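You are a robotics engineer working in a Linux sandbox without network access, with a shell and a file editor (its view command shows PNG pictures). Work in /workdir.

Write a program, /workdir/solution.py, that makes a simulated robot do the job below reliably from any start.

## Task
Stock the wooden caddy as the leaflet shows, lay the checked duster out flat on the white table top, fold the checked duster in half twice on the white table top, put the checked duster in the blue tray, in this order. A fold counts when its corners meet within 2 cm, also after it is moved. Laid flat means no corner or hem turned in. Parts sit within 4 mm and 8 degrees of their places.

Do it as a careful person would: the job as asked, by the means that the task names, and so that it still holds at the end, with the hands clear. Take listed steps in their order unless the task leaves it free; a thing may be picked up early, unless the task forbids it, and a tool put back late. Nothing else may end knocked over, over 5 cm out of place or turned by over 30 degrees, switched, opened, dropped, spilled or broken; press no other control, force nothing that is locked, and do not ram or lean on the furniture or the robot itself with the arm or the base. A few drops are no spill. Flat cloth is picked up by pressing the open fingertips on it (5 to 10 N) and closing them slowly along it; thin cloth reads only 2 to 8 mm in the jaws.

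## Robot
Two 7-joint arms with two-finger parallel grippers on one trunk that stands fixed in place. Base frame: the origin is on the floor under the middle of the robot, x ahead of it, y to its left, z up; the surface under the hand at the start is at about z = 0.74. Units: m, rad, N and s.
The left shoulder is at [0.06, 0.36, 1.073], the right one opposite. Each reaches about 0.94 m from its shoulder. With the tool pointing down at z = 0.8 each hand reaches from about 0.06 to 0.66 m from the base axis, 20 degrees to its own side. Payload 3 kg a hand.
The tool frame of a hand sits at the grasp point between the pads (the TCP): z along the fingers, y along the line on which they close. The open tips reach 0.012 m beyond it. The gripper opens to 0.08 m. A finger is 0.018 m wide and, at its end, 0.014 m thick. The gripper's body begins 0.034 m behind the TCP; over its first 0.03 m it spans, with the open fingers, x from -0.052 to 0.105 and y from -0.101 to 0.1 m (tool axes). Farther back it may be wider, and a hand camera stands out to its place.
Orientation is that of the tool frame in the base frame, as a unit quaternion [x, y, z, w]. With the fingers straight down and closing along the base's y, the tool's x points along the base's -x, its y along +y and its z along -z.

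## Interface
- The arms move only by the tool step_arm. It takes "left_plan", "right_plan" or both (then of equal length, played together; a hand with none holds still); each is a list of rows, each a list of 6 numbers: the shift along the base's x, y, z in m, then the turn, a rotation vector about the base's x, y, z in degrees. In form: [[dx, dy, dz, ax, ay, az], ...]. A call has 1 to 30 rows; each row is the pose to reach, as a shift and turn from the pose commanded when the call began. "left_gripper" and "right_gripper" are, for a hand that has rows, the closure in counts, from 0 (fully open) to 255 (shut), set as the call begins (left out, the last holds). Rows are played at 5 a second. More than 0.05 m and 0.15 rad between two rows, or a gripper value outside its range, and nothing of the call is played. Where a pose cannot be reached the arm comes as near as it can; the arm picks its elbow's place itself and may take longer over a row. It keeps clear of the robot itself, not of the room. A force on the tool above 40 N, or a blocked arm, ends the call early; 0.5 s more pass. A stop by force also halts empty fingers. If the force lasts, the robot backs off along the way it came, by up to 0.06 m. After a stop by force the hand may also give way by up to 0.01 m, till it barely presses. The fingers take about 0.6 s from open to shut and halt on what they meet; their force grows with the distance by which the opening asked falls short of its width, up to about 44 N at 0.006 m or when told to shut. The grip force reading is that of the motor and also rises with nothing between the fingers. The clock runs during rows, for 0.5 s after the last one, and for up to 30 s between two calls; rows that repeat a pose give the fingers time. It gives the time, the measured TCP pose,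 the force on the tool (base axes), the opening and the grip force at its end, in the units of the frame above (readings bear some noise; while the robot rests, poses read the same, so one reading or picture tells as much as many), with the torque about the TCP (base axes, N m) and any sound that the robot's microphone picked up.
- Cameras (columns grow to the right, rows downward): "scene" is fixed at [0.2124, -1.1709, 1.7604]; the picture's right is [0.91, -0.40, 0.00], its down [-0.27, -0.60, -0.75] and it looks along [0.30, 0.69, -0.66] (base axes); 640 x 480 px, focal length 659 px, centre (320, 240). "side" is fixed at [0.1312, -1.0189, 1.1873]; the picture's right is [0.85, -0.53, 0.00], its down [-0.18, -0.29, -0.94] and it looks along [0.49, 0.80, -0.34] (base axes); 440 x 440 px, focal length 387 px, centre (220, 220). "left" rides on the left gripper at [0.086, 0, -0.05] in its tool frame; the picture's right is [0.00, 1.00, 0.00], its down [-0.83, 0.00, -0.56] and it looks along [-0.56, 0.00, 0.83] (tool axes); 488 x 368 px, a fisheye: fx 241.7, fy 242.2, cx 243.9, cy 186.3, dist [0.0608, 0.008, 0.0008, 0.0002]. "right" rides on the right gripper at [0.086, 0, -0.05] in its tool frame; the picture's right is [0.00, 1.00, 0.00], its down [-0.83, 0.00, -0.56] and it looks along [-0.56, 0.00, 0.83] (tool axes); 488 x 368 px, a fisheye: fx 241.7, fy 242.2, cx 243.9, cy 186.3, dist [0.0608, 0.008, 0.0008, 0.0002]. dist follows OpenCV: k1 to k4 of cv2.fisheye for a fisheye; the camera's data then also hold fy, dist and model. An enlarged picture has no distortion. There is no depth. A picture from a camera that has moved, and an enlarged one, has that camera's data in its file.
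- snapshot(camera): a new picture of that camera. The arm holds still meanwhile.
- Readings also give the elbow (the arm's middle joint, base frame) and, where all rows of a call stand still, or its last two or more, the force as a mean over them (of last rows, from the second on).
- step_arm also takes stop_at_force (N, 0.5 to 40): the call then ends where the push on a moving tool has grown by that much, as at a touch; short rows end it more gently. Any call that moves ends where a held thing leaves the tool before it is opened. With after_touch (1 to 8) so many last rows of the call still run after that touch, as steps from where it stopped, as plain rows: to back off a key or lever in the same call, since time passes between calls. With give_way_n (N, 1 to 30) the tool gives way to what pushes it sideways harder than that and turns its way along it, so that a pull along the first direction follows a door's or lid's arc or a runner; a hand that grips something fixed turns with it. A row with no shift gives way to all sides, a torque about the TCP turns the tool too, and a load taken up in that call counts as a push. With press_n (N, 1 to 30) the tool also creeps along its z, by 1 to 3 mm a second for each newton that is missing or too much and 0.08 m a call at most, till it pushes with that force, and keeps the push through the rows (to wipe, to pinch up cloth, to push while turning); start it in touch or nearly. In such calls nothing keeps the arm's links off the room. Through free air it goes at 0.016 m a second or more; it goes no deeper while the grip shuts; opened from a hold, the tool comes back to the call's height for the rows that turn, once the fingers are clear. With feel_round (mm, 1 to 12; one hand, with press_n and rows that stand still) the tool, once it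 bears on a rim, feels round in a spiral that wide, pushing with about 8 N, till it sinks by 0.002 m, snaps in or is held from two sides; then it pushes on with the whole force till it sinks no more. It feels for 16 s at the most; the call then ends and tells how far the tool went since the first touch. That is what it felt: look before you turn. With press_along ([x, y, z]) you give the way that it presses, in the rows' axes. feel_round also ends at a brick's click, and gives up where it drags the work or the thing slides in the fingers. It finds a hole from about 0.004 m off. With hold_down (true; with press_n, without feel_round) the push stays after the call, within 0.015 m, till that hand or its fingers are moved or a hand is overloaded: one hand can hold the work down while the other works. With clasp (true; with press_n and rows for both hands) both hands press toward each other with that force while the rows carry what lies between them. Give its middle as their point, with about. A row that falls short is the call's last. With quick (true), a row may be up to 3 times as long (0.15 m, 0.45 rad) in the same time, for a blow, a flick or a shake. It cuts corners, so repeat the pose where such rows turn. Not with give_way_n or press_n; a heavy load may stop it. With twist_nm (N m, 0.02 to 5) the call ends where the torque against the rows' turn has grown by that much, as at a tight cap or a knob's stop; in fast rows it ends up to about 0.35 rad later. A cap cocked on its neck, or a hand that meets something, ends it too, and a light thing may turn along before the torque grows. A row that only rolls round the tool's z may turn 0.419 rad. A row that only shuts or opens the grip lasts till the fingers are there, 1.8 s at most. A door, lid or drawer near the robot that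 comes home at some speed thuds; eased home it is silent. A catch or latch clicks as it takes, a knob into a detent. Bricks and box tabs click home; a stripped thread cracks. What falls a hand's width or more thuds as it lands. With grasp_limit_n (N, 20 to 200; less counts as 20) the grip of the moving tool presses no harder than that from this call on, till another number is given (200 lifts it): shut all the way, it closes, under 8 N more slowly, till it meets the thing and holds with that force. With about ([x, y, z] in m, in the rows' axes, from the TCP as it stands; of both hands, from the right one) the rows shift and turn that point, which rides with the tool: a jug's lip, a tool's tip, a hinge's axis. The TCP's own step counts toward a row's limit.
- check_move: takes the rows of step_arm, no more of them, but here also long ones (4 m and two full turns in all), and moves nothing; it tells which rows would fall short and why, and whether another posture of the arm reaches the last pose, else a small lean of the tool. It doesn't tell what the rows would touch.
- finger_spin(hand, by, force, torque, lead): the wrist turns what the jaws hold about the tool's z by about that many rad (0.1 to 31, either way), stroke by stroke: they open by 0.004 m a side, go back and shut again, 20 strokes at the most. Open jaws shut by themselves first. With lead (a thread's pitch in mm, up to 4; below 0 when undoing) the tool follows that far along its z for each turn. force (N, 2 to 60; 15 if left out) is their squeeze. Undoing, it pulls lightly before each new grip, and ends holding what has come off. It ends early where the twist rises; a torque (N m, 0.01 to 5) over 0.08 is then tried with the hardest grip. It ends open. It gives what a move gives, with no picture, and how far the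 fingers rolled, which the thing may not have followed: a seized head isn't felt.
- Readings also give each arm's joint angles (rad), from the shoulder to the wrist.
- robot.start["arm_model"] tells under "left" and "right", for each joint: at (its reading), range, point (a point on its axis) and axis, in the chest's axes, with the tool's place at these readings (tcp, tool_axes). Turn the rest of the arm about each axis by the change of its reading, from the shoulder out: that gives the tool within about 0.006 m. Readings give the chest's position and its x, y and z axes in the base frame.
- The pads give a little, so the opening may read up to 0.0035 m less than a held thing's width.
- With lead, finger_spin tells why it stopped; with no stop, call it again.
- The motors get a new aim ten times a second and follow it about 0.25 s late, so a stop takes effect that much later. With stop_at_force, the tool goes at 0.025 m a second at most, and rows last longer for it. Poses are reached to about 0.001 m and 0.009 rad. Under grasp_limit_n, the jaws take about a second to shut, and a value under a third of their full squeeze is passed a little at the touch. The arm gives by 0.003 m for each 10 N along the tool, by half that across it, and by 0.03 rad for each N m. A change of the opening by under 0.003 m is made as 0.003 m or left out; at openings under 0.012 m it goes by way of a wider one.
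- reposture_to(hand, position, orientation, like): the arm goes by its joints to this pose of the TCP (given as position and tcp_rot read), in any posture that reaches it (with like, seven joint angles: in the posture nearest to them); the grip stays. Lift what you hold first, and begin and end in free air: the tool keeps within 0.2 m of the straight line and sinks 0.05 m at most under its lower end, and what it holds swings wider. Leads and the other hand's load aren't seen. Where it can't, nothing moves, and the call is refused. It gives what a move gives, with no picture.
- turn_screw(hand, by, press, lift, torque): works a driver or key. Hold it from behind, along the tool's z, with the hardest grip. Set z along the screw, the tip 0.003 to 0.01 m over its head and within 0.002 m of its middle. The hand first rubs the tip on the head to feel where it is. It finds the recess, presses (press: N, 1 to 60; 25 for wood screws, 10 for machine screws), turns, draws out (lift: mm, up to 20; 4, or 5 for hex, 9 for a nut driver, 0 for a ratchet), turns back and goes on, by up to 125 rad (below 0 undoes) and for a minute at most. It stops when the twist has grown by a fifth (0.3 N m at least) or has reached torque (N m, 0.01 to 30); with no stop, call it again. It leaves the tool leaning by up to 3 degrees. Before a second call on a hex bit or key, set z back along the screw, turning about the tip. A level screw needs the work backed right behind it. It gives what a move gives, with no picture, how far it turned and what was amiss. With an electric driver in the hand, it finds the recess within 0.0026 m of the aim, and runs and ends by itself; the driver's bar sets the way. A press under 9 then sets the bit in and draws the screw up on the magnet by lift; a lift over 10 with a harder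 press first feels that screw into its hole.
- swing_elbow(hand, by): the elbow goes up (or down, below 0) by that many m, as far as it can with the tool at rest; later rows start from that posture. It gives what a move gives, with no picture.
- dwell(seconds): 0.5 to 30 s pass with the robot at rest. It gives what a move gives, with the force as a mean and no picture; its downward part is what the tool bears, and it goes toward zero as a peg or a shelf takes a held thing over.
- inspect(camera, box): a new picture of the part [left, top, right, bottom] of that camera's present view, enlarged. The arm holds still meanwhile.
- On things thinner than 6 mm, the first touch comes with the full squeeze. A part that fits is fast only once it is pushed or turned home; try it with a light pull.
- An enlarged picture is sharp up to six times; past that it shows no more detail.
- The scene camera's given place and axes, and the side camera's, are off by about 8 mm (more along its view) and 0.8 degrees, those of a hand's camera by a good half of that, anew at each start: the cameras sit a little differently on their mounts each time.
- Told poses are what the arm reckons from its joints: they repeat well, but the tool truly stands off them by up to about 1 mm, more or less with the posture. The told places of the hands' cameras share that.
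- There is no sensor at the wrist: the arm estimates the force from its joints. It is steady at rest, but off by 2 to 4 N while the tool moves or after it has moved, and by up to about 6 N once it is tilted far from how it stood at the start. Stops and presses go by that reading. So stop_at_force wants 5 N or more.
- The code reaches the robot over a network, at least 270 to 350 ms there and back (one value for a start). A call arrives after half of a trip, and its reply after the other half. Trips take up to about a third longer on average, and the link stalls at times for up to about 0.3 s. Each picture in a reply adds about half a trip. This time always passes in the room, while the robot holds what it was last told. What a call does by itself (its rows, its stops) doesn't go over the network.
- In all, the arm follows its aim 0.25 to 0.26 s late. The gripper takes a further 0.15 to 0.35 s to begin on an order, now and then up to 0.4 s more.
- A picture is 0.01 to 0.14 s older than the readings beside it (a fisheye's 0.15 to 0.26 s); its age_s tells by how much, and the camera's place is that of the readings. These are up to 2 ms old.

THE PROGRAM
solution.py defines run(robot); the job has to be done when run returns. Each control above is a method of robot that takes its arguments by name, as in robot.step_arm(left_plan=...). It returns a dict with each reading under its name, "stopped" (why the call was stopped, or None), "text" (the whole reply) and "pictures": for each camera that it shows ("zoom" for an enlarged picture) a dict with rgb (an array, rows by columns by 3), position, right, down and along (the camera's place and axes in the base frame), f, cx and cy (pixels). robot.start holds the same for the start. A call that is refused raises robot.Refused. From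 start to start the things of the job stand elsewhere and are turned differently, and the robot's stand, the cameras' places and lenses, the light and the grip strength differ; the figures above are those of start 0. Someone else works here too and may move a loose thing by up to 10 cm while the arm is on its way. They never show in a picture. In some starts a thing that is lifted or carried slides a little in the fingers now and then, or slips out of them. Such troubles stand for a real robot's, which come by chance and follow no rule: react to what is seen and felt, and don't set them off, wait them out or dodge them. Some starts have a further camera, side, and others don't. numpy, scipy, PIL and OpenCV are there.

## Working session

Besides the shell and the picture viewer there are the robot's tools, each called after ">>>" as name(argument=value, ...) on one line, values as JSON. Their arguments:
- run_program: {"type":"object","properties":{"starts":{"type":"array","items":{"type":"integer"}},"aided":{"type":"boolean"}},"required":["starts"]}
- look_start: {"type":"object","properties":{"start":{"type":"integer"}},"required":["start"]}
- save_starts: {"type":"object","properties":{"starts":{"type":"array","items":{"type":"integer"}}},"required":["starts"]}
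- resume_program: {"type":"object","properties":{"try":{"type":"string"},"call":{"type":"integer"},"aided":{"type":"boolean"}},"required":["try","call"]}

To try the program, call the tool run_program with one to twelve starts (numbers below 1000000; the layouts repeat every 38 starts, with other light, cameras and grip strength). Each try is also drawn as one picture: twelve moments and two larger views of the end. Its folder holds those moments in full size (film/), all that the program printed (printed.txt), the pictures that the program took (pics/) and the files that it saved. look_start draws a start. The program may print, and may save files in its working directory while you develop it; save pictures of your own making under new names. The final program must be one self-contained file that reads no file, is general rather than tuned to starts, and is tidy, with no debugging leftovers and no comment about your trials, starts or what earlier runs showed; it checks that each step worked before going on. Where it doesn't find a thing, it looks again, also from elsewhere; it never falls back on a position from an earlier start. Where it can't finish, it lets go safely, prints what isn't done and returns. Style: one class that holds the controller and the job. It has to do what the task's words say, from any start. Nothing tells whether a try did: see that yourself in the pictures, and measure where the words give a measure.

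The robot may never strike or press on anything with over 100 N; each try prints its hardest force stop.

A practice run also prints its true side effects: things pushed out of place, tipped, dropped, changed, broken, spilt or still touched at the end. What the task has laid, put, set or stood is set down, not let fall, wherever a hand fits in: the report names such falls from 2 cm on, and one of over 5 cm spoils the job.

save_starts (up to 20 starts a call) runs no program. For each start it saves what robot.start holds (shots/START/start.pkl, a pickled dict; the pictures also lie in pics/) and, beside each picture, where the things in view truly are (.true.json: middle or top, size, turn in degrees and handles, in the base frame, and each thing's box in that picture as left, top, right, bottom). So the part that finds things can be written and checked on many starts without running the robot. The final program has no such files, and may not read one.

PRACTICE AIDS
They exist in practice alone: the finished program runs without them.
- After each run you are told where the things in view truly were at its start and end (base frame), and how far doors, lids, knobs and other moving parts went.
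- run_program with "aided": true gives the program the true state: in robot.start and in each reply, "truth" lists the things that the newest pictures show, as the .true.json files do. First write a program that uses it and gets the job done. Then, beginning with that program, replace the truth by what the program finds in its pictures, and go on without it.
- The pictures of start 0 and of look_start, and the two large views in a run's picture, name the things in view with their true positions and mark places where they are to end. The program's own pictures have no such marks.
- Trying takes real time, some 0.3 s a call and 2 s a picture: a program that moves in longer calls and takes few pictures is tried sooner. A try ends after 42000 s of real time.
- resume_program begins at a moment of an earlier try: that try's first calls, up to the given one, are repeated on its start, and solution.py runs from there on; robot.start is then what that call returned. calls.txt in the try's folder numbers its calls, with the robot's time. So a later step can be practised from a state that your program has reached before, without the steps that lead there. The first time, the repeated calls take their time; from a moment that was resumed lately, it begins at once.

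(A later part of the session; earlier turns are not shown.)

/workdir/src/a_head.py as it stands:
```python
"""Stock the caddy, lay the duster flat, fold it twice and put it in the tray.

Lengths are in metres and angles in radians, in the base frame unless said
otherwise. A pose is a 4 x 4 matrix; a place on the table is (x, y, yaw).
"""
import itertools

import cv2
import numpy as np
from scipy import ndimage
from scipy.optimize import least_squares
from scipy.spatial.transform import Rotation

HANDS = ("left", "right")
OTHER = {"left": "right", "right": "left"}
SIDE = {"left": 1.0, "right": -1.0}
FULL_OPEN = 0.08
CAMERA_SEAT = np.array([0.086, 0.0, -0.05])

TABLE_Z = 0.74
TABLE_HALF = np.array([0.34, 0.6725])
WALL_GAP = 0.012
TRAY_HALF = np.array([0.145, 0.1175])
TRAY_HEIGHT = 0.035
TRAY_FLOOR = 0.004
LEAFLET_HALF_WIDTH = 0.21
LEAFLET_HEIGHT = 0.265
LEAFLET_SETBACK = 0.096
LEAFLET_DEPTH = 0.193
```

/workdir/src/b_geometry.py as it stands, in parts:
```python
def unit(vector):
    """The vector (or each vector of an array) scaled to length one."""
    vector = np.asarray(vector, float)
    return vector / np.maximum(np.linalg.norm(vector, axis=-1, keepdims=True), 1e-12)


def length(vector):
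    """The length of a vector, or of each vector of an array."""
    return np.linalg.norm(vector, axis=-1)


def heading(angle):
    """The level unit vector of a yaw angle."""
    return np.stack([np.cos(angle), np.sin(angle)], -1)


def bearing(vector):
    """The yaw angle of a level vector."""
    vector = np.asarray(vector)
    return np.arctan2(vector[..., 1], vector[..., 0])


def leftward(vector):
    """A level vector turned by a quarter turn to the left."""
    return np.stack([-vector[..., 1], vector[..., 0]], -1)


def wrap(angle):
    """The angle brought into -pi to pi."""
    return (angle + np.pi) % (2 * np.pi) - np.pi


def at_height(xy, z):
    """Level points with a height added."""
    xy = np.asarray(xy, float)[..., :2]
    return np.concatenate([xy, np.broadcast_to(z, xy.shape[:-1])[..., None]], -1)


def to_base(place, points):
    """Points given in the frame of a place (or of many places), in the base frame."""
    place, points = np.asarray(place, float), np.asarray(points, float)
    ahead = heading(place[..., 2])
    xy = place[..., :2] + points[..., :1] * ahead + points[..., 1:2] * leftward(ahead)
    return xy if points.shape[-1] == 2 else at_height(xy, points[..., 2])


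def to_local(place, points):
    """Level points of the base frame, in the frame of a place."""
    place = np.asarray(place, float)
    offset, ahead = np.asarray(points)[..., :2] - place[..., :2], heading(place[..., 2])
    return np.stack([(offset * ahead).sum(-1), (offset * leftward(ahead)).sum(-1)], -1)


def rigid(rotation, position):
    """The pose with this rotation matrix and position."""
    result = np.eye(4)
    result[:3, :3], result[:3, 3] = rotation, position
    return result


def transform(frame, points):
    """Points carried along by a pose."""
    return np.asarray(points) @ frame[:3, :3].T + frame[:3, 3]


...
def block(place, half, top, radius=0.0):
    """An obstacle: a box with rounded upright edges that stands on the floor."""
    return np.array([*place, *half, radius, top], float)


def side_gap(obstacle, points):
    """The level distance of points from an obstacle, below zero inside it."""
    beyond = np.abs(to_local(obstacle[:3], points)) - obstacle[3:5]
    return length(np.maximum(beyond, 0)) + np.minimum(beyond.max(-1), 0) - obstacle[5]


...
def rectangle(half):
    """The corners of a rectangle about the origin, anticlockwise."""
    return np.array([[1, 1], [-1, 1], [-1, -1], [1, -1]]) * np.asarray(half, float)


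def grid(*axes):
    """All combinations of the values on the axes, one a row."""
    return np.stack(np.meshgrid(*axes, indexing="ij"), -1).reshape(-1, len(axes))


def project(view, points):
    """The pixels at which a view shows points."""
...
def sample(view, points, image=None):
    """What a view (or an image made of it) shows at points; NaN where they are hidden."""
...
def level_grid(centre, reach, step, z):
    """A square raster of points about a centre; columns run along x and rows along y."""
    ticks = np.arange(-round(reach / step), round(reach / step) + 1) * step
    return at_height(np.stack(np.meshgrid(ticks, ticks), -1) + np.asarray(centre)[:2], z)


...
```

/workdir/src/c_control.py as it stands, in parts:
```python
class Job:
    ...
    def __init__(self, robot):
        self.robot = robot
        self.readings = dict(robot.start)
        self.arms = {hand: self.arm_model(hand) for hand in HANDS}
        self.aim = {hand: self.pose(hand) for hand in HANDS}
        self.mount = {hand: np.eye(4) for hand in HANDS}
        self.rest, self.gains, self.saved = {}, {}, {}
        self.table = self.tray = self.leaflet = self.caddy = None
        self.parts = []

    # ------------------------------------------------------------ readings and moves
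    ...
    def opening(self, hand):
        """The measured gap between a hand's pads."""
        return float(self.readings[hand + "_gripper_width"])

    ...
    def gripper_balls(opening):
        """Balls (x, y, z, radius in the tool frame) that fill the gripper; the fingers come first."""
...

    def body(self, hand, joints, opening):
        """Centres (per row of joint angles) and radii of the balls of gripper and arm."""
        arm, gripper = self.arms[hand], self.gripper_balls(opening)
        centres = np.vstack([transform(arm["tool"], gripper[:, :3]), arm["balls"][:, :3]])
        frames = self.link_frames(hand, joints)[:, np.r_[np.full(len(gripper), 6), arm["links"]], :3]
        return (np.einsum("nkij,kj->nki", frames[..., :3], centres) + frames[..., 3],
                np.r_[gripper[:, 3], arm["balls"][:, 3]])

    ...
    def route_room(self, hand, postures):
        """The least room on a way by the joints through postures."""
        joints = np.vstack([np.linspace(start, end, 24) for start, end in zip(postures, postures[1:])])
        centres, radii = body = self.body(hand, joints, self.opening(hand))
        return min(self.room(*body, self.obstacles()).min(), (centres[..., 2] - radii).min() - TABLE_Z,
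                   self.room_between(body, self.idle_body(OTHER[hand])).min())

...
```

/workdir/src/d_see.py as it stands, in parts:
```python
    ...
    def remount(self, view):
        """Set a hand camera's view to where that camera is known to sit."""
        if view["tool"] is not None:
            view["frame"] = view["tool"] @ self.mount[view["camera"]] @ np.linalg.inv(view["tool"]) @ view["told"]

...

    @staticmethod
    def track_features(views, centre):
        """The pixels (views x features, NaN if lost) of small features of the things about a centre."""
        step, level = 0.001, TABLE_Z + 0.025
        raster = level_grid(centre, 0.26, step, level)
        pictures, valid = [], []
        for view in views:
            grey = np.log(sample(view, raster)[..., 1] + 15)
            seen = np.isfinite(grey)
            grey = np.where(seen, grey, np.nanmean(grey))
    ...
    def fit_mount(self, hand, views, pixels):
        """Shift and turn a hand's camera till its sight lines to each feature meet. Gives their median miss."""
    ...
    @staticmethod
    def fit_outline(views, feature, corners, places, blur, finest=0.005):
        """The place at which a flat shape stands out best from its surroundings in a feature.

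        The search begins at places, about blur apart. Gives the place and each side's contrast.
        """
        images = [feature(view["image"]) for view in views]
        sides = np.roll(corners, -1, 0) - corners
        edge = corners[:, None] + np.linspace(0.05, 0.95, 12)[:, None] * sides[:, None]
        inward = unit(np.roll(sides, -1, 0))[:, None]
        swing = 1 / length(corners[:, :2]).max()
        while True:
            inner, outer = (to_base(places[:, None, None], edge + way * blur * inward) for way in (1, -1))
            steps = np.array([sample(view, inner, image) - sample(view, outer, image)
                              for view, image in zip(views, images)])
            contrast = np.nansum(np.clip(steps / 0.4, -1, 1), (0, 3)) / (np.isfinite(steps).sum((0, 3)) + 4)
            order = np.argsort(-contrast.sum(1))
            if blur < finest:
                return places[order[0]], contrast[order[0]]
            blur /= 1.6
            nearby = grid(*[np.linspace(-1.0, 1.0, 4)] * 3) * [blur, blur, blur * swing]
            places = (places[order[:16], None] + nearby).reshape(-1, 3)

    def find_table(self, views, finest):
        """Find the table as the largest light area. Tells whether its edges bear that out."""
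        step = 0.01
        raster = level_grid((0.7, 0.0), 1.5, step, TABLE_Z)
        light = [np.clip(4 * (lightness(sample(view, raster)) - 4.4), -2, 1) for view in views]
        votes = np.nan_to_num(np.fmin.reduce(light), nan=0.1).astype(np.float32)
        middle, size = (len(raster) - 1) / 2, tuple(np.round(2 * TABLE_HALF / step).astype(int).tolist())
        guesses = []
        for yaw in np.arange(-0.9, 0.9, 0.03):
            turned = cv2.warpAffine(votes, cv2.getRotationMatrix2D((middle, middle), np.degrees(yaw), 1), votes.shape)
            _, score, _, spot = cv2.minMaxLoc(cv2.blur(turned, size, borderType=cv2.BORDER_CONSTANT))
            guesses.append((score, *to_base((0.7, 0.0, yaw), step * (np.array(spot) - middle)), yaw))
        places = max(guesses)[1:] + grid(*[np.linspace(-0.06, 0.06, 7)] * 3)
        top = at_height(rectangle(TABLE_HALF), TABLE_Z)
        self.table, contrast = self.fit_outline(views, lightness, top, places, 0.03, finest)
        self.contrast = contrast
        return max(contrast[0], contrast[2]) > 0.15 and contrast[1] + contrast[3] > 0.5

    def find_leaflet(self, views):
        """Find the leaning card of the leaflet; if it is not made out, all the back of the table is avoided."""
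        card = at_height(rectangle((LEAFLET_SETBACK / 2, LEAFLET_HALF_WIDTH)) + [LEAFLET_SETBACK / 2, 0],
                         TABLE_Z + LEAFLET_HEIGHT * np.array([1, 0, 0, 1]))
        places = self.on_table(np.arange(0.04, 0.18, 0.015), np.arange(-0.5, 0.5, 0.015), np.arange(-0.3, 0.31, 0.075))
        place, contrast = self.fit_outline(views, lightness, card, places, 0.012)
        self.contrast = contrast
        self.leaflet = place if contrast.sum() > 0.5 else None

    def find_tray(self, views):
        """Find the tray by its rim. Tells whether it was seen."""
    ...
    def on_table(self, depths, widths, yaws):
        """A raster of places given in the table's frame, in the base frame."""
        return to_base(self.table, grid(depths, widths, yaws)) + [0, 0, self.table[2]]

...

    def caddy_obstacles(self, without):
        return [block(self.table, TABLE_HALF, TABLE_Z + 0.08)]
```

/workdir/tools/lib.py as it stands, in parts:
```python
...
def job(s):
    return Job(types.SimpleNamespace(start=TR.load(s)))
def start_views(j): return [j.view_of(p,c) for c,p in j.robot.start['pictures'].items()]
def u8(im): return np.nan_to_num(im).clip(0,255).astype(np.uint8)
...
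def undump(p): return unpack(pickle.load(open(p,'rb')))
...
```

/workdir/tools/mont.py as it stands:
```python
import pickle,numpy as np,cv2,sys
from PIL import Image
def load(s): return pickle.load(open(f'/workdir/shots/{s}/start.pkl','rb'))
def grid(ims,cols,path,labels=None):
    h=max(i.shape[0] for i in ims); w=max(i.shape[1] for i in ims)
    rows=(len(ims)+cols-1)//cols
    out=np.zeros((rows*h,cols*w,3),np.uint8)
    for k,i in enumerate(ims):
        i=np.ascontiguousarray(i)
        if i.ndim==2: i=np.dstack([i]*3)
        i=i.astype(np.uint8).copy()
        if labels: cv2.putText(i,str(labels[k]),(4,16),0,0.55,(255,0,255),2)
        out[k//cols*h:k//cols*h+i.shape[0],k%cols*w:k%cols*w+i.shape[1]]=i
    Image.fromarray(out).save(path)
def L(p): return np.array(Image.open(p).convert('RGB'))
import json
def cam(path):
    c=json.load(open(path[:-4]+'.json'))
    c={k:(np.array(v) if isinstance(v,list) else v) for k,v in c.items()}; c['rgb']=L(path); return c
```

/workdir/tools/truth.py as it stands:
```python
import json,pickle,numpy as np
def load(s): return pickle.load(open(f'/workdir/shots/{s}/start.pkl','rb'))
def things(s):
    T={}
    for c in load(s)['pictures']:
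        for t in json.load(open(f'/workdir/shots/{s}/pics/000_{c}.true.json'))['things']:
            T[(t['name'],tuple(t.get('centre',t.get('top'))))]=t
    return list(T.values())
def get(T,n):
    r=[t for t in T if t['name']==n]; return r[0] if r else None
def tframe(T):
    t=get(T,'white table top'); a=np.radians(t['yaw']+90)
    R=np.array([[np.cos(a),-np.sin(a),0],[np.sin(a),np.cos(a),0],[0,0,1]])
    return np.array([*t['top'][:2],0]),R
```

```bash
cd /workdir && python3 - <<'E'
import re
p='src/a_head.py'; s=open(p).read()
s=s.replace("import itertools\n","import itertools\nfrom collections import namedtuple\n")
s=s.rstrip('\n')+'''

HUES = {"red": 2, "amber": 32, "yellow": 49, "green": 141, "blue": 221}
BOARD_HALF = np.array([0.066, 0.126])
BOARD_Z = TABLE_Z + 0.018
PEG_RADIUS, PEG_Z, DISC_RADIUS = 0.005, TABLE_Z + 0.07, 0.026
HOLE_RADIUS, HOLE_Z, DOT_RADIUS, DOT_X = 0.0173, TABLE_Z + 0.005, 0.0063, -0.056
POST_RADIUS, POST_Z, POST_XY = 0.014, TABLE_Z + 0.08, (-0.031, -0.088)

# A round part: its radii, its height, how high over its foot it is gripped, and the height of its seat's mouth.
Shape = namedtuple("Shape", "name radius foot_radius bore height grip mouth")
SPOOL = Shape("spool", 0.022, 0.022, 0.0058, 0.044, 0.035, PEG_Z)
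POT = Shape("pot", 0.018, 0.0163, 0.0, 0.048, 0.042, BOARD_Z)
ROLL = Shape("tape roll", 0.027, 0.027, 0.017, 0.019, 0.02, POST_Z)

# The leaflet's steps in their order, with the place of each part's foot in the caddy's frame.
Part = namedtuple("Part", "colour shape spot")
STOCK = (Part("green", SPOOL, (0.036, -0.093, BOARD_Z)), Part("yellow", SPOOL, (0.036, -0.031, BOARD_Z)),
         Part("red", SPOOL, (0.036, 0.031, BOARD_Z)), Part("white", SPOOL, (0.036, 0.093, BOARD_Z)),
         Part("yellow", POT, (-0.028, -0.019, HOLE_Z)), Part("red", POT, (-0.028, 0.037, HOLE_Z)),
         Part("blue", POT, (-0.028, 0.093, HOLE_Z)),
         *(Part("amber", ROLL, (*POST_XY, BOARD_Z + below * ROLL.height)) for below in range(3)))


'''
open(p,'w').write(s)

p='src/b_geometry.py'; s=open(p).read().rstrip('\n')+'''


def tint(image, colour):
    """From 0 to 1: how clearly each pixel has a colour. White stands for any light grey."""
    hue, saturation, value = np.moveaxis(cv2.cvtColor(np.nan_to_num(image), cv2.COLOR_RGB2HSV), -1, 0)
    if colour == "white":
        share = np.clip((0.25 - saturation) / 0.1, 0, 1) * np.clip((value - 70) / 40, 0, 1)
    else:
        least = 0.25 if colour == "amber" else 0.35
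        off = np.abs((hue - HUES[colour] + 180) % 360 - 180)
        share = np.clip((saturation - least) / 0.15, 0, 1) * np.clip((11 - off) / 4, 0, 1) * (value > 25)
    return np.where(np.isfinite(image[..., 0]), share, np.nan).astype(np.float32)


def ring_mean(image, inner, outer):
    """At each pixel, the mean of an image between two radii (in pixels)."""
    distance = length(level_grid((0, 0), outer + 1, 1, 0))
    ring = np.clip(np.minimum(outer - distance, distance - inner) + 0.5, 0, 1)
    return cv2.filter2D(image, -1, ring / ring.sum())


def circle(centre, radius, count=40):
    """Points on a level circle."""
    return np.asarray(centre) + at_height(radius * heading(np.linspace(0, 2 * np.pi, count, endpoint=False)), 0.0)


def rim(centre, radius, count=40):
    """Short strokes (pairs of points) along a level circle."""
    points = circle(centre, radius, count)
    return np.stack([points, points + 0.01 * at_height(leftward(points - centre), 0.0)], 1)


def hull_of(shape, foot, margin=0.003):
    """Points that span an upright part."""
    return np.vstack([circle(np.add(foot, [0, 0, up]), shape.radius + margin) for up in (0, shape.height)])


def covered(view, hulls):
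    """The pixels of a view that convex bodies, each given by points, take up."""
    mask = np.zeros(view["image"].shape[:2], np.uint8)
    for points in hulls:
        pixels = np.clip(np.round(project(view, points)), -5000, 5000).astype(np.int32)
        cv2.fillConvexPoly(mask, cv2.convexHull(pixels), 1)
    return mask > 0


def best_place(rate, places, step, finest, size):
    """Search from places, about step apart, for the one that rate(places, step) likes best.

    rate gives a row of marks for each place. Gives the place and its marks.
    """
    while True:
        marks = rate(places, step)
        order = np.argsort(-marks.sum(1))
        if step < finest:
            return places[order[0]], marks[order[0]]
        step /= 1.6
        nearby = grid(*[np.linspace(-step, step, 4)] * 3) / [1, 1, size]
        places = (places[order[:16], None] + nearby).reshape(-1, 3)


def fit_edges(view, strokes, pose, freedom, reaches=(6, 4, 2.5, 2)):
    """Move a body till its edges, given as strokes in its own frame, lie on those of a view.

    freedom tells how far it may shift along and turn about its own axes; reaches are in pixels.
    Gives its pose and the share of the strokes in sight that lie on an edge.
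    """
    image, free = np.sqrt(view["image"] + 5), np.flatnonzero(freedom)

    def posed(amounts):
        change = np.zeros(6)
        change[free] = amounts * np.asarray(freedom)[free]
        return pose @ rigid(Rotation.from_rotvec(change[3:]).as_matrix(), change[:3])

    def misses(amounts, points, edges, normals):
        return np.r_[((project(view, transform(posed(amounts), points)) - edges) * normals).sum(1), 0.1 * amounts]

    amounts = np.zeros(len(free))
    for reach in reaches:
        pixels, ticks = project(view, transform(posed(amounts), strokes)), np.arange(-reach, reach + 0.1, 0.25)
        normals = unit(leftward(pixels[:, 1] - pixels[:, 0]))
        ahead, behind = (cv2.remap(image, np.float32(pixels[:, :1] + (ticks + way)[:, None] * normals[:, None]),
                                   None, cv2.INTER_LINEAR, borderValue=(np.nan,) * 4) for way in (1.0, -1.0))
        steps = length(ahead - behind)
        seen, steps = np.isfinite(steps).all(1), np.nan_to_num(steps)
        peaks = ticks[steps.argmax(1)]
        weights = np.maximum(steps - 0.7 * steps.max(1, keepdims=True), 0) * (np.abs(ticks - peaks[:, None]) < 1.6)
        edges = pixels[:, 0] + (weights @ ticks / (weights.sum(1) + 1e-9))[:, None] * normals
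        clear = seen & (steps.max(1) > 0.5) & (np.abs(peaks) < reach)
        best = least_squares(misses, amounts, args=(strokes[clear, 0], edges[clear], normals[clear]),
                             loss="cauchy", f_scale=reach / 8, max_nfev=20)
        amounts = best.x
    return posed(amounts), (np.abs(best.fun[:clear.sum()]) < 0.7).sum() / max(seen.sum(), 0.3 * len(strokes))


'''
open(p,'w').write(s)

p='src/d_see.py'; s=open(p).read()
old=s[s.index("        swing = 1 / length(corners"):s.index("    def find_table")]
new='''
        def contrast(places, blur):
            inner, outer = (to_base(places[:, None, None], edge + way * blur * inward) for way in (1, -1))
            steps = np.array([sample(view, inner, image) - sample(view, outer, image)
                              for view, image in zip(views, images)])
            return np.nansum(np.clip(steps / 0.4, -1, 1), (0, 3)) / (np.isfinite(steps).sum((0, 3)) + 4)

        return best_place(contrast, places, step, finest, length(corners[:, :2]).max())

'''
s=s.replace(old,new).replace("corners, places, blur, finest=0.005","corners, places, step, finest=0.005").replace("about blur apart","about step apart")
s=s[:s.index("    def caddy_obstacles")]
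open(p,'w').write(s)
p='src/c_control.py'; s=open(p).read()
s=s.replace("        self.parts = []\n","        self.loose, self.seated = [], []\n        self.load = {hand: np.empty((0, 4)) for hand in HANDS}\n")
s=s.replace('''    def body(self, hand, joints, opening):
        """Centres (per row of joint angles) and radii of the balls of gripper and arm."""
        arm, gripper = self.arms[hand], self.gripper_balls(opening)
''','''    def body(self, hand, joints, opening, laden=False):
        """Centres (per row of joint angles) and radii of the balls of gripper, arm and, if laden, what it holds."""
        arm, gripper = self.arms[hand], self.gripper_balls(opening)
        gripper = np.vstack([gripper, self.load[hand]]) if laden else gripper
''').replace("centres, radii = body = self.body(hand, joints, self.opening(hand))","centres, radii = body = self.body(hand, joints, self.opening(hand), laden=True)")
open(p,'w').write(s)
E
cat > src/e_parts.py <<'E'
    # ------------------------------------------------------------ seeing the caddy and its parts

    def caddy_obstacles(self, without):
        """The caddy and the parts as obstacles; till the caddy is found, the whole table counts as that high."""
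        if self.caddy is None:
            return [block(self.table, TABLE_HALF, POST_Z)]
        columns = [(to_base(self.caddy, POST_XY), POST_RADIUS, POST_Z)]
        columns += [(to_base(self.caddy, part.spot), PEG_RADIUS, PEG_Z) for part in STOCK if part.shape is SPOOL]
        columns += [(part.spot, part.shape.radius, part.spot[2] + part.shape.height)
                    for part in self.loose + self.in_caddy() if part is not without]
        return [block(self.caddy, BOARD_HALF, BOARD_Z),
                *(block([*spot[:2], 0.0], (0, 0), top, radius) for spot, radius, top in columns)]

    def in_caddy(self):
        """The parts that are seated, with their spots in the base frame."""
        return [part._replace(spot=to_base(self.caddy, part.spot)) for part in self.seated]

    def find_caddy(self, views, places):
        """Find the caddy by its pattern of colours, searching from places. Tells whether it was seen."""
        marks = {"amber": [at_height(grid([-0.06, 0.0, 0.06], [-0.118, -0.06, 0.005, 0.063, 0.118]), BOARD_Z)]}
        for part in STOCK[:-3]:
            z = part.spot[2] + part.shape.height if part in self.seated else (part.spot[2] + BOARD_Z) / 2
            marks.setdefault(part.colour, []).append(circle([*part.spot[:2], z], 0.016 if part.shape.bore else 0.006, 6))
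        layers = [(view, tint(view["image"], colour), np.vstack(points))
                  for colour, points in marks.items() for view in views if colour != "white"]

        def likeness(places, _):
            found = np.hstack([sample(view, to_base(places[:, None], points), image) for view, image, points in layers])
            return np.nansum(found, 1, keepdims=True) / np.maximum(np.isfinite(found).sum(1, keepdims=True), 35)

        place, marks = best_place(likeness, places, 0.016, 0.003, BOARD_HALF[1])
        self.contrast = marks
        if marks[0] > 0.5:
            self.caddy = place
        return marks[0] > 0.5

    def fit_caddy(self, view, depth=0.0):
        """The caddy's exact pose in a view, or None; with depth, its height is free by about that much."""
        corners = at_height(rectangle(BOARD_HALF), BOARD_Z)
        outline = np.linspace(corners, np.roll(corners, 1, 0), 24).reshape(-1, 3)
        strokes = [np.stack([outline[:-4], outline[4:]], 1), rim([*POST_XY, POST_Z], POST_RADIUS - 0.0025, 20)]
        for part in STOCK:
            if part.shape is SPOOL:
                strokes.append(rim(part.spot, DISC_RADIUS))
            if part.shape is POT:
                strokes += [rim([*part.spot[:2], BOARD_Z], HOLE_RADIUS), rim([DOT_X, part.spot[1], BOARD_Z], DOT_RADIUS)]
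        start = rigid(Rotation.from_rotvec([0, 0, self.caddy[2]]).as_matrix(), [*self.caddy[:2], 0.0])
        pose, share = fit_edges(view, np.vstack(strokes), start, (0.005, 0.005, depth, 0, 0, 0.05))
        self.share = share
        if share < 0.3:
            return None
        self.caddy = np.array([*pose[:2, 3], bearing(pose[:2, 0])])
        return pose

    def on_free_table(self, view, points):
        """Which points lie over the table beside the caddy and are not hidden from a view by the leaflet."""
        free = (np.abs(to_local(self.table, points)) < TABLE_HALF + 0.01).all(-1)
        free &= side_gap(block(self.caddy, BOARD_HALF, BOARD_Z), points) > 0
        if self.leaflet is not None:
            card = np.linspace(self.leaflet_card(), np.roll(self.leaflet_card(), 1, 0), 8).reshape(-1, 3)
            on_card = sample(view, points, np.float32(covered(view, [to_base(self.leaflet, card)]))) > 0
            free &= ~(on_card & (to_local(self.leaflet, points)[..., 0] > 0))
        return free

    def part_marks(self, view, raster, colour, shape, known):
        """How well a view bears out that a part's top lies at each point of a 2 mm raster; NaN if it cannot tell."""
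        hulls = [hull_of(part.shape, part.spot) for part in known if part.colour == colour]
        hulls += [circle(to_base(self.caddy, part.spot), DISC_RADIUS) for part in STOCK if part.colour == colour]
        share = sample(view, raster, tint(view["image"], colour) * ~covered(view, hulls))
        seen = np.isfinite(share) & (unit(view["frame"][:3, 3] - raster)[..., 2] > 0.5)
        share, value = np.nan_to_num(share), np.nan_to_num(sample(view, raster).max(-1))
        radius, bore = shape.radius / 0.002, shape.bore / 0.002
        face = (bore + 1 if bore else -1, radius - 1)
        light = ring_mean(value, *face) + 1
        if colour == "white":
            beyond = np.clip((ring_mean(value, radius + 1, radius + 3) / light - 0.8) / 0.2, 0, 1)
        else:
            beyond = ring_mean(share, radius + 1, radius + 3)
        if shape is SPOOL:
            middle = np.clip(ring_mean(value, -1, bore - 1) / light - 0.3, 0, 1)
        else:
            middle = ring_mean(share, -1, bore - 1) if bore else np.abs(ring_mean(value, -1, 2) / light - 1)
        marks = ring_mean(share, *face) - 0.6 * beyond - 1.2 * middle
        return np.where((ring_mean(np.float32(seen), -1, radius + 2) > 0.98) & self.on_free_table(view, raster),
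                        marks, np.nan)

    def find_parts(self, views, centre, reach):
        """Bring the list of upright loose parts up to date, where views show the table about a centre."""
        for colour, shape in dict.fromkeys(part[:2] for part in STOCK):
            wanted = sum(part[:2] == (colour, shape) and part not in self.seated for part in STOCK)
            others = [part for part in self.loose if part[:2] != (colour, shape)]
            if not wanted:
                self.loose = others
                continue
            raster = level_grid(centre, reach, 0.002, TABLE_Z + shape.height)
            marks = np.array([self.part_marks(view, raster, colour, shape, others + self.in_caddy()) for view in views])
            weights = np.array([length(view["frame"][:3, 3] - raster) ** -6 for view in views]) * np.isfinite(marks)
            marks, seen = np.nansum(marks * weights, 0) / (weights.sum(0) + 1e-9), weights.any(0)
            found = []
            while len(found) < wanted and marks.max() > 0.5:
                self.marks = getattr(self, "marks", []) + [round(float(marks.max()), 2)]
                spot = at_height(raster[np.unravel_index(marks.argmax(), marks.shape)], TABLE_Z)
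                found.append(Part(colour, shape, spot))
                marks[length(raster - spot - [0, 0, shape.height]) < 1.8 * shape.radius] = 0
            self.rivals = getattr(self, "rivals", []) + [round(float(marks.max()), 2)]
            unseen = [part for part in self.loose if part[:2] == (colour, shape)
                      and (seen & (length(raster[..., :2] - part.spot[:2]) < 0.008)).sum() < 40
                      and all(length(part.spot - new.spot) > 0.03 for new in found)]
            self.loose = others + (found + unseen)[:wanted]

    @staticmethod
    def fit_part(view, shape, pose, freedom, **how):
        """The exact pose of a part whose foot is about at pose, and how well its edges bear that out."""
        eye = transform(np.linalg.inv(pose), view["frame"][:3, 3])
        foot = rim([0, 0, 0], shape.foot_radius, 90)
        strokes = [foot[unit(foot[:, 0]) @ eye > shape.radius + 0.3 * length(eye[:2])],
                   rim([0, 0, shape.height], shape.radius, 60)]
        strokes += [rim([0, 0, shape.height], shape.bore, 20)] if shape.bore else []
        return fit_edges(view, np.vstack(strokes), pose, freedom, **how)

E
python3 - <<'E'
p='/workdir/src/d_see.py'; s=open(p).read()
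old=s[s.index("    def find_leaflet"):s.index("        places = self.on_table(np.arange(0.04")]
new='''    @staticmethod
    def leaflet_card():
        """The corners of the leaflet's leaning card, in the frame of its foot."""
        return at_height(rectangle((LEAFLET_SETBACK / 2, LEAFLET_HALF_WIDTH)) + [LEAFLET_SETBACK / 2, 0],
                         TABLE_Z + LEAFLET_HEIGHT * np.array([1, 0, 0, 1]))

    def find_leaflet(self, views):
        """Find the leaflet; if it is not made out, all the back of the table is avoided."""
'''
s=s.replace(old,new).replace("lightness, card, places","lightness, self.leaflet_card(), places")
open(p,'w').write(s)
E
cat > /tmp/v.py <<'E'
exec(open('/workdir/tools/lib.py').read())
for f in sorted(glob.glob('runs/01[78]_start*/saved.pkl')):
    s=int(f.split('start')[1].split('/')[0]); S=undump(f); j=job(s%38); T=TR.things(s%38)
    if s>38: continue
    V=S['survey']; t0=time.time()
    j.find_table(V+start_views(j),0.004); c0=j.contrast; j.find_leaflet(V+start_views(j)); c1=j.contrast; j.find_tray(V)
    t=TR.get(T,'white table top'); print(s,'table',j.table-[*t['top'][:2],np.radians(t['yaw']+90)],c0,'leaf',c1, j.leaflet is not None and to_local(j.leaflet,TR.get(T,'caddy leaflet')['centre']),time.time()-t0); t0=time.time()
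    ok=j.find_caddy(V,j.on_table(np.arange(-0.28,0.2,0.02),np.arange(-0.6,0.6,0.02),np.arange(0,6.28,0.2)))
    t=TR.get(T,'wooden caddy'); tc=np.array([*t['centre'][:2],np.radians(t['yaw']+90)])
    print('  caddy',ok,j.contrast,wrap(j.caddy-tc),time.time()-t0,end=' '); t0=time.time()
    v=min(V,key=lambda v:length(v['frame'][:2,3]-j.caddy[:2])); j.fit_caddy(v); print(wrap(j.caddy-tc),j.share,time.time()-t0); t0=time.time()
    j.find_parts(V,j.table,0.75)
    E=[min(length(p.spot[:2]-t['centre'][:2]) for t in T if p.colour in t['name'] and p.shape.name in t['name']) for p in j.loose]
    print('  ',len(j.loose),np.round(E,3),j.marks,j.rivals,time.time()-t0)
E
python3 /tmp/v.py
```

```text
0 table [-0.0057  0.0065  0.0049] [0.5557 0.6113 0.3099 0.1923] leaf [0.4218 0.3568 0.3129 0.0922] [0.0851 0.0017] 1.7774310111999512
  caddy True [0.8292] [ 0.0004  0.0032 -0.0093] 1.5023078918457031 [ 0.0046  0.0012 -0.0034] 0.65625 0.03154277801513672
   10 [0.004 0.007 0.007 0.007 0.005 0.006 0.008 0.005 0.007 0.007] [0.79, 0.59, 0.87, 0.95, 0.84, 0.86, 0.9, 0.89, 0.89, 0.8] [0.0, 0.0, 0.0, 0.18, 0.37, 0.37, 0.64, 0.16] 18.317928075790405Traceback (most recent call last):
  File "/tmp/v.py", line 7, in <module>
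    t=TR.get(T,'white table top'); print(s,'table',j.table-[*t['top'][:2],np.radians(t['yaw']+90)],c0,'leaf',c1, j.leaflet is not None and to_local(j.leaflet,TR.get(T,'caddy leaflet')['centre']),time.time()-t0); t0=time.time()
                                                                                                                                                              ~~~~~~~~~~~~~~~~~~~~~~~~~^^^^^^^^^^
TypeError: 'NoneType' object is not subscriptable
```

```bash
cd /workdir && python3 - <<'E'
p='/workdir/src/e_parts.py'; s=open(p).read()
old=s[s.index("    def on_free_table"):s.index("    @staticmethod\n    def fit_part")]
new='''    def part_marks(self, view, raster, colour, shape, known):
        """How well a view bears out that a part's top lies at each point of a 2 mm raster; NaN if it cannot tell.

        What the tray, the caddy, the leaflet and the known parts show of that colour is discounted.
        """
        hulls = [hull_of(part.shape, part.spot) for part in known if part.colour == colour]
        hulls += [circle(to_base(self.caddy, part.spot), DISC_RADIUS) for part in STOCK if part.colour == colour]
        if colour == "blue":
            hulls.append(to_base(self.tray, along_sides(at_height(rectangle(TRAY_HALF), TABLE_Z + TRAY_HEIGHT))))
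        cards = [] if self.leaflet is None else [to_base(self.leaflet, along_sides(self.leaflet_card()))]
        layers = np.dstack([tint(view["image"], colour) * ~covered(view, hulls), view["image"].max(-1),
                            covered(view, cards)])
        share, value, on_card = np.moveaxis(np.nan_to_num(sample(view, raster, layers), nan=-1.0), -1, 0)
        usable = (value >= 0) & (unit(view["frame"][:3, 3] - raster)[..., 2] > 0.55)
        if cards:
            usable &= (on_card <= 0) | (to_local(self.leaflet, raster)[..., 0] < 0.01)
        radius, bore = shape.radius / 0.002, shape.bore / 0.002
        face = (bore + 1 if bore else -1, radius - 1)
        light = np.maximum(ring_mean(value, *face), 1)
        if colour == "white":
            beyond = np.clip((ring_mean(value, radius + 1, radius + 3) / light - 0.8) / 0.3, 0, 1)
        else:
            beyond = ring_mean(share, radius + 1, radius + 3)
        if shape is SPOOL:
            middle = np.clip(1.5 * ring_mean(value, -1, bore - 1) / light - 0.6, 0, 1)
        else:
            middle = ring_mean(share, -1, bore - 1) if bore else np.abs(ring_mean(value, -1, 2) / light - 1)
        usable = (ring_mean(np.float32(usable), -1, radius + 2) > 0.98) & (
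            side_gap(block(self.caddy, BOARD_HALF, BOARD_Z), raster) > 0)
        return np.where(usable, ring_mean(share, *face) - 0.6 * beyond - 1.2 * middle, np.nan)

    def find_parts(self, views):
        """Bring the list of loose parts that stand upright up to date, as far as views show the table."""
        eyes = np.array([view["frame"][:3, 3] for view in views])
        reach = 1.4 * (eyes[:, 2:] - TABLE_Z) + 0.02
        low = np.clip((to_local(self.table, eyes) - reach).min(0), -TABLE_HALF - 0.05, TABLE_HALF - 0.1)
        high = np.clip((to_local(self.table, eyes) + reach).max(0), low + 0.1, TABLE_HALF + 0.03)
        spots = to_base(self.table, np.stack(np.meshgrid(*map(np.arange, low, high, (0.002, 0.002))), -1))
        for colour, shape in dict.fromkeys(part[:2] for part in STOCK):
            wanted = sum(part[:2] == (colour, shape) and part not in self.seated for part in STOCK)
            before = [part for part in self.loose if part[:2] == (colour, shape)]
            self.loose = [part for part in self.loose if part[:2] != (colour, shape)]
            if not wanted:
                continue
            raster, known = at_height(spots, TABLE_Z + shape.height), self.loose + self.in_caddy()
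            marks = np.array([self.part_marks(view, raster, colour, shape, known) for view in views])
            weights = length(eyes[:, None, None] - raster) ** -6 * np.isfinite(marks)
            marks, seen = np.nansum(marks * weights, 0) / (weights.sum(0) + 1e-9), spots[weights.any(0)]
            found = []
            while len(found) < wanted and marks.max() > 0.5:
                self.marks = getattr(self, "marks", []) + [round(float(marks.max()), 2)]
                spot = spots[np.unravel_index(marks.argmax(), marks.shape)]
                found.append(Part(colour, shape, at_height(spot, TABLE_Z)))
                marks[length(spots - spot) < 1.8 * shape.radius] = 0
            self.rivals = getattr(self, "rivals", []) + [round(float(marks.max()), 2)]
            found += [part for part in before if (length(seen - part.spot[:2]) < 0.008).sum() < 45
                      and all(length(part.spot - new.spot) > 0.03 for new in found)]
            self.loose += found[:wanted]

'''
s=s.replace(old,new)
s=s.replace('''        corners = at_height(rectangle(BOARD_HALF), BOARD_Z)
        outline = np.linspace(corners, np.roll(corners, 1, 0), 24).reshape(-1, 3)
''','''        outline = along_sides(at_height(rectangle(BOARD_HALF), BOARD_Z))
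''')
open(p,'w').write(s)
p='/workdir/src/b_geometry.py'; s=open(p).read()
s=s.replace('''def grid(*axes):''','''def along_sides(corners, count=24):
    """Points spread over the sides of a polygon: the first of each side, then the second, and so on."""
    return np.concatenate(np.linspace(corners, np.roll(corners, -1, 0), count))


def grid(*axes):''')
open(p,'w').write(s)
E
cat >> tools/lib.py <<'E'

def recal(j,S,more=()):
    for h in HANDS:
        V,c=S[h]; j.mount[h]=np.eye(4)
        for v in V: j.remount(v)
        j.fit_mount(h,V,j.track_features(V,c))
    for v in [*S['survey'],*more]: j.remount(v)
E
sed -i "s/V=S\['survey'\]; t0/recal(j,S); V=S['survey']; t0/; s/j.leaflet is not None and to_local/j.leaflet is not None and TR.get(T,'caddy leaflet') and to_local/" /tmp/v.py; python3 /tmp/v.py
```

```text
0 table [-0.0086 -0.0113  0.0104] [0.0612 0.7862 0.7212 0.0336] leaf [0.3736 0.3056 0.3565 0.1848] [ 0.0888 -0.0036] 1.8079664707183838
  caddy True [0.9308] [-0.0017  0.0009  0.0216] 1.576676368713379 [-0.0006  0.0001  0.0076] 0.830078125 0.02770543098449707Traceback (most recent call last):
  File "/tmp/v.py", line 12, in <module>
    j.find_parts(V,j.table,0.75)
    ~~~~~~~~~~~~^^^^^^^^^^^^^^^^
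TypeError: Job.find_parts() takes 2 positional arguments but 4 were given
```

```bash
cd /workdir && sed -i 's/j.find_parts(V,j.table,0.75)/j.find_parts(V)/' /tmp/v.py && python3 /tmp/v.py
```

```text
0 table [-0.0086 -0.0113  0.0104] [0.0612 0.7862 0.7212 0.0336] leaf [0.3736 0.3056 0.3565 0.1848] [ 0.0888 -0.0036] 1.9257299900054932
  caddy True [0.9308] [-0.0017  0.0009  0.0216] 1.6486921310424805 [-0.0006  0.0001  0.0076] 0.830078125 0.02957892417907715
   10 [0.002 0.002 0.002 0.003 0.004 0.    0.001 0.002 0.002 0.001] [0.83, 0.91, 0.9, 1.0, 0.85, 0.91, 0.93, 0.88, 0.88, 0.82] [0.05, 0.05, 0.05, 0.14, 0.35, 0.37, 0.68, 0.19] 6.012521743774414
10 table [-0.0051  0.0114  0.0073] [0.6375 0.6403 0.1906 0.06  ] leaf [0.5712 0.1622 0.4892 0.1444] None 1.6348297595977783
  caddy True [0.8668] [0.0002 0.0017 0.0288] 1.470383644104004 [0.     0.0015 0.0108] 0.837890625 0.024839162826538086
   10 [0.001 0.001 0.001 0.001 0.003 0.002 0.002 0.    0.002 0.001] [0.79, 0.89, 0.83, 1.0, 0.93, 0.96, 0.92, 0.86, 0.83, 0.76] [0.08, 0.08, 0.08, 0.01, 0.36, 0.34, 0.72, 0.18] 6.061246156692505
18 table [-0.007   0.004   0.0018] [0.4159 0.5327 0.2661 0.0832] leaf [ 0.2598 -0.0703  0.0591  0.8563] [ 0.0393 -0.0048] 1.657318115234375
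  caddy True [0.9129] [ 0.001  -0.0021  0.0271] 1.5212948322296143 [-0.0025  0.0014  0.0316] 0.8984375 0.02525615692138672
   10 [0.004 0.006 0.009 0.007 0.004 0.004 0.004 0.007 0.002 0.005] [0.78, 0.73, 0.84, 1.0, 0.86, 0.91, 0.92, 0.8, 0.77, 0.7] [0.08, 0.08, 0.08, 0.04, 0.31, 0.33, 0.69, 0.18] 5.679364442825317
27 table [-0.0076 -0.0165 -0.0019] [0.0652 0.6065 0.8432 0.0974] leaf [0.6199 0.512  0.4841 0.0889] None 1.5332646369934082
  caddy True [0.8816] [-0.002   0.0006  0.0182] 1.4970049858093262 [ 0.0003 -0.0011  0.0062] 0.876953125 0.022882938385009766
   10 [0.001 0.001 0.001 0.002 0.001 0.001 0.001 0.001 0.002 0.003] [0.9, 0.84, 0.81, 1.0, 0.81, 0.86, 0.94, 0.89, 0.88, 0.84] [0.08, 0.08, 0.08, 0.06, 0.53, 0.28, 0.77, 0.17] 5.844079971313477
35 table [-0.0077 -0.0173  0.0027] [0.0661 0.6971 0.6287 0.0192] leaf [0.3957 0.1782 0.4811 0.2132] [0.0803 0.0007] 1.639805793762207
  caddy True [0.9386] [ 0.0011 -0.0013  0.0127] 1.583925485610962 [ 0.0019 -0.0004  0.0106] 0.765625 0.02727961540222168
   10 [0.    0.001 0.001 0.002 0.001 0.002 0.002 0.001 0.001 0.   ] [0.91, 0.86, 0.92, 0.99, 0.77, 0.93, 0.94, 0.92, 0.9, 0.89] [0.08, 0.08, 0.08, 0.05, 0.49, 0.32, 0.67, 0.15] 5.782411575317383
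9 table [-0.01   -0.0102  0.0076] [0.054  0.6713 0.7251 0.0471] leaf [0.552  0.4325 0.3615 0.1896] None 1.5560839176177979
  caddy True [0.935] [-0.0014  0.0014  0.0173] 1.4374136924743652 [-0.0013 -0.0011  0.003 ] 0.892578125 0.025179386138916016
   10 [0.003 0.001 0.003 0.    0.004 0.002 0.002 0.001 0.001 0.002] [0.81, 0.91, 0.82, 1.0, 0.97, 0.92, 0.93, 0.95, 0.9, 0.85] [0.08, 0.08, 0.08, 0.12, 0.08, 0.32, 0.66, 0.18] 5.846542119979858
0 table [-0.0092 -0.0107  0.0082] [0.0772 0.7946 0.7324 0.0424] leaf [0.3423 0.3124 0.3206 0.1508] [ 0.0905 -0.0019] 1.722482681274414
  caddy True [0.933] [-0.0007 -0.0008  0.0023] 1.6525702476501465 [-0.0012 -0.0003  0.0045] 0.818359375 0.028576135635375977
   10 [0.004 0.002 0.    0.002 0.003 0.002 0.001 0.001 0.001 0.001] [0.82, 0.92, 0.9, 1.0, 0.85, 0.91, 0.93, 0.9, 0.89, 0.81] [0.08, 0.08, 0.08, 0.19, 0.34, 0.36, 0.64, 0.19] 6.254087448120117
18 table [-0.0126  0.0051  0.0036] [0.6347 0.8598 0.2855 0.0351] leaf [0.236  0.5915 0.2335 0.1753] [0.0952 0.0016] 1.6184332370758057
  caddy True [0.9422] [-0.0027 -0.002  -0.003 ] 1.495067834854126 [-0.0009 -0.0004  0.001 ] 0.89453125 0.02991795539855957
   10 [0.003 0.001 0.002 0.001 0.002 0.002 0.001 0.002 0.002 0.002] [0.88, 0.86, 0.84, 1.0, 0.93, 0.96, 0.92, 0.93, 0.92, 0.82] [0.08, 0.08, 0.08, 0.05, 0.11, 0.25, 0.81, 0.16] 6.094166040420532
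```

```bash
cd /workdir && cat > /tmp/v2.py <<'E'
exec(open('/workdir/tools/lib.py').read())
ims=[]
for f in ['runs/017_start27/saved.pkl','runs/018_start18/saved.pkl']:
    s=int(f.split('start')[1].split('/')[0]); S=undump(f); j=job(s%38); T=TR.things(s%38)
    recal(j,S); V=S['survey']; t=TR.get(T,'white table top'); tt=np.array([*t['top'][:2],np.radians(t['yaw']+90)]); print(t)
    for v in (V[0],V[-1]):
        xs=np.arange(0.4,-0.4,-0.002); y0=to_local(tt,v['frame'][:3,3])[1]; ys=np.arange(0.75,0.1,-0.002) if y0>0 else np.arange(-0.1,-0.75,-0.002)
        Pl=np.stack(np.meshgrid(xs,ys,indexing='ij'),-1); im=u8(sample(v,to_base(tt,at_height(Pl,0.74))))
        e=(np.abs(np.abs(Pl)-TABLE_HALF)<0.001).any(-1)&((np.indices(Pl.shape[:2]).sum(0)//8)%2==0); im[e]=(255,0,255); ims.append(im)
montage(ims,4,'view/a.png')
E
python3 /tmp/v2.py
```

```text
{'name': 'white table top', 'top': [0.713, 0.261, 0.74], 'size': [1.345, 0.68], 'yaw': -78.0}
{'name': 'white table top', 'top': [0.669, 0.032, 0.74], 'size': [1.345, 0.68], 'yaw': -86.0}
```

View /workdir/view/a.png

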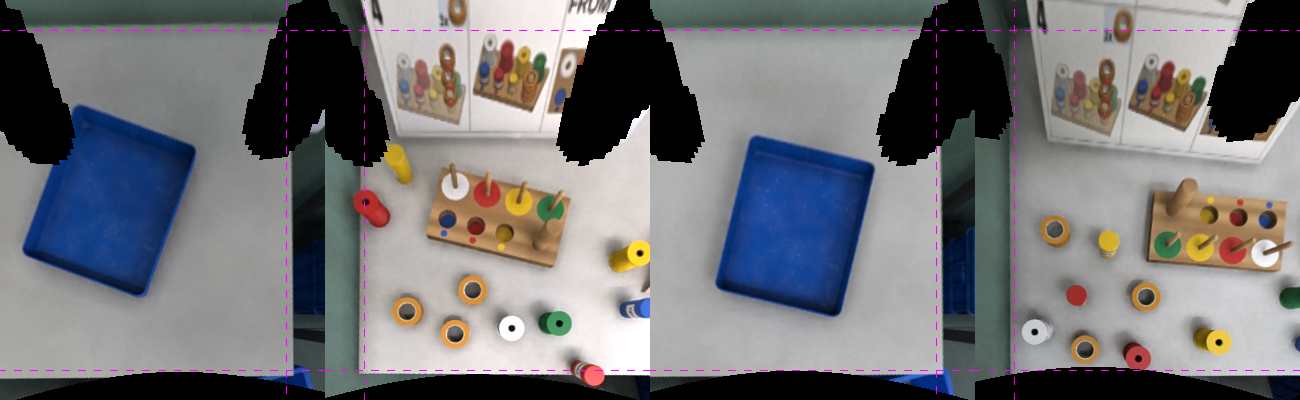

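```bash
cd /workdir && python3 - <<'E'
p='/workdir/src/a_head.py'; s=open(p).read()
s=s.replace("TABLE_HALF = np.array([0.34, 0.6725])\nWALL_GAP = 0.012","TABLE_HALF = np.array([0.352, 0.685])\nWALL_GAP = 0.0")
open(p,'w').write(s)
p='/workdir/src/e_parts.py'; s=open(p).read()
s=s.replace('''        usable = (ring_mean(np.float32(usable), -1, radius + 2) > 0.98) & (
            side_gap(block(self.caddy, BOARD_HALF, BOARD_Z), raster) > 0)
''','''        usable = ring_mean(np.float32(usable), -1, radius + 2) > 0.98
        usable &= within(self.table, TABLE_HALF - 0.005, raster) & ~within(self.caddy, BOARD_HALF, raster)
''')
open(p,'w').write(s)
p='/workdir/src/b_geometry.py'; s=open(p).read()
s=s.replace('''def rigid(rotation''','''def within(place, half, points):
    """Which points lie over the rectangle of these half sides at a place."""
    return (np.abs(to_local(place, points)) < half).all(-1)


def rigid(rotation''')
open(p,'w').write(s)
E
sed -i 's/j.find_table(V+start_views(j),0.004)/j.find_table(V,0.004)/; s/j.find_leaflet(V+start_views(j))/j.find_leaflet(V+S["left"][0])/' /tmp/v.py; python3 /tmp/v.py | grep -v caddy
```

```text
0 table [ 0.0019 -0.0014  0.012 ] [0.7931 0.8824 0.7656 0.5243] leaf [0.6239 0.6715 0.5403 0.    ] [ 0.0934 -0.0028] 1.625734567642212
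   10 [0.002 0.001 0.002 0.002 0.004 0.002 0.001 0.002 0.002 0.002] [0.83, 0.92, 0.9, 1.0, 0.85, 0.91, 0.93, 0.89, 0.88, 0.81] [0.05, 0.05, 0.05, 0.15, 0.33, 0.36, 0.64, 0.19] 6.331846475601196
10 table [ 0.0004 -0.0041  0.0068] [0.8349 0.7951 0.7778 0.4613] leaf [0.7653 0.551  0.4691 0.    ] None 1.4627013206481934
   10 [0.002 0.001 0.001 0.002 0.002 0.002 0.001 0.001 0.003 0.001] [0.8, 0.9, 0.84, 1.0, 0.93, 0.96, 0.93, 0.85, 0.81, 0.77] [0.04, 0.04, 0.04, 0.03, 0.09, 0.21, 0.61, 0.18] 6.891569137573242
18 table [0.001  0.0019 0.0105] [0.4808 0.4925 0.7647 0.2928] leaf [0.6271 0.5248 0.4069 0.    ] [ 0.0938 -0.0076] 1.5960402488708496
   10 [0.004 0.005 0.009 0.006 0.002 0.005 0.005 0.007 0.003 0.005] [0.79, 0.78, 0.84, 1.0, 0.87, 0.91, 0.92, 0.78, 0.76, 0.71] [0.08, 0.08, 0.08, 0.05, 0.11, 0.24, 0.7, 0.12] 6.751331806182861
27 table [-0.0006 -0.0011 -0.0064] [0.6606 0.7677 0.7778 0.467 ] leaf [0.5963 0.6682 0.6313 0.    ] None 1.6219518184661865
   10 [0.    0.001 0.001 0.002 0.002 0.001 0.001 0.001 0.001 0.001] [0.91, 0.84, 0.83, 1.0, 0.81, 0.86, 0.93, 0.89, 0.88, 0.83] [0.08, 0.08, 0.08, 0.06, 0.53, 0.28, 0.74, 0.17] 6.952754735946655
35 table [0.0037 0.0009 0.0058] [0.6255 0.8244 0.7635 0.5724] leaf [0.6215 0.6432 0.4842 0.    ] [0.09   0.0002] 1.66157865524292
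   10 [0.001 0.001 0.001 0.002 0.002 0.001 0.002 0.002 0.001 0.001] [0.91, 0.86, 0.92, 1.0, 0.77, 0.93, 0.94, 0.91, 0.91, 0.89] [0.08, 0.08, 0.08, 0.06, 0.49, 0.33, 0.67, 0.15] 6.794431447982788
9 table [ 0.0018 -0.0007  0.0011] [0.4874 0.8444 0.704  0.4754] leaf [0.7474 0.6416 0.4593 0.    ] None 1.612104892730713
   10 [0.002 0.002 0.002 0.002 0.004 0.001 0.003 0.002 0.001 0.002] [0.82, 0.91, 0.82, 1.0, 0.96, 0.92, 0.93, 0.94, 0.89, 0.84] [0.08, 0.08, 0.08, 0.13, 0.09, 0.3, 0.63, 0.18] 6.830141067504883
0 table [-0.0008 -0.0014  0.0075] [0.7539 0.8562 0.7275 0.4989] leaf [ 0.5642  0.6256  0.4651 -0.1771] [ 0.0924 -0.0003] 1.5567355155944824
   10 [0.003 0.002 0.001 0.001 0.002 0.001 0.    0.001 0.001 0.001] [0.82, 0.92, 0.9, 1.0, 0.85, 0.91, 0.95, 0.9, 0.88, 0.82] [0.08, 0.08, 0.08, 0.15, 0.37, 0.35, 0.65, 0.19] 6.16583776473999
18 table [-0.0004 -0.0001  0.0045] [0.7251 0.7645 0.7511 0.4466] leaf [ 0.4798  0.6534  0.5751 -0.0773] [0.0927 0.0001] 1.517533302307129
   10 [0.002 0.002 0.001 0.001 0.002 0.002 0.001 0.001 0.    0.001] [0.88, 0.86, 0.84, 1.0, 0.92, 0.96, 0.93, 0.95, 0.92, 0.83] [0.08, 0.08, 0.08, 0.05, 0.09, 0.25, 0.68, 0.15] 6.373169898986816
```

```bash
cd /workdir && cat > /tmp/v2.py <<'E'
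exec(open('/workdir/tools/lib.py').read())
ims=[]
for f in ['runs/017_start27/saved.pkl']:
    s=int(f.split('start')[1].split('/')[0]); S=undump(f); j=job(s%38); T=TR.things(s%38)
    recal(j,S); V=S['survey']; j.find_table(V,0.004); j.find_leaflet(V); print(j.find_tray(V),j.tray,j.contrast,TR.get(T,'tray'))
    j.find_caddy(V,j.on_table(np.arange(-0.28,0.2,0.02),np.arange(-0.6,0.6,0.02),np.arange(0,6.28,0.2)))
    R=level_grid(j.table,0.75,0.002,0.788)
    for v in V:
        m=np.nan_to_num(j.part_marks(v,R,'blue',POT,[])); print(m.max(),R[np.unravel_index(m.argmax(),m.shape)])
    print(TR.get(T,'blue terminal pot'))
E
python3 /tmp/v2.py
```

```text
True [ 0.7543 -0.0679 -0.1464] [0.4632 0.6363 0.8571 0.8788] {'name': 'tray', 'top': [0.76, -0.068, 0.744], 'size': [0.229, 0.284], 'yaw': -99.0}
0.7132509 [ 0.5264 -0.4621  0.788 ]
0.89141667 [0.4704 0.3539 0.788 ]
0.98330617 [0.4684 0.3579 0.788 ]
0.9598408 [0.4684 0.3599 0.788 ]
0.8308539 [0.4684 0.3619 0.788 ]
{'name': 'blue terminal pot', 'centre': [0.469, 0.359, 0.764], 'size': [0.036, 0.036, 0.048], 'yaw': -94.0, 'tilt': 0, 'foot_top_z': [0.74, 0.788], 'box': [230, 247, 242, 263]}
```

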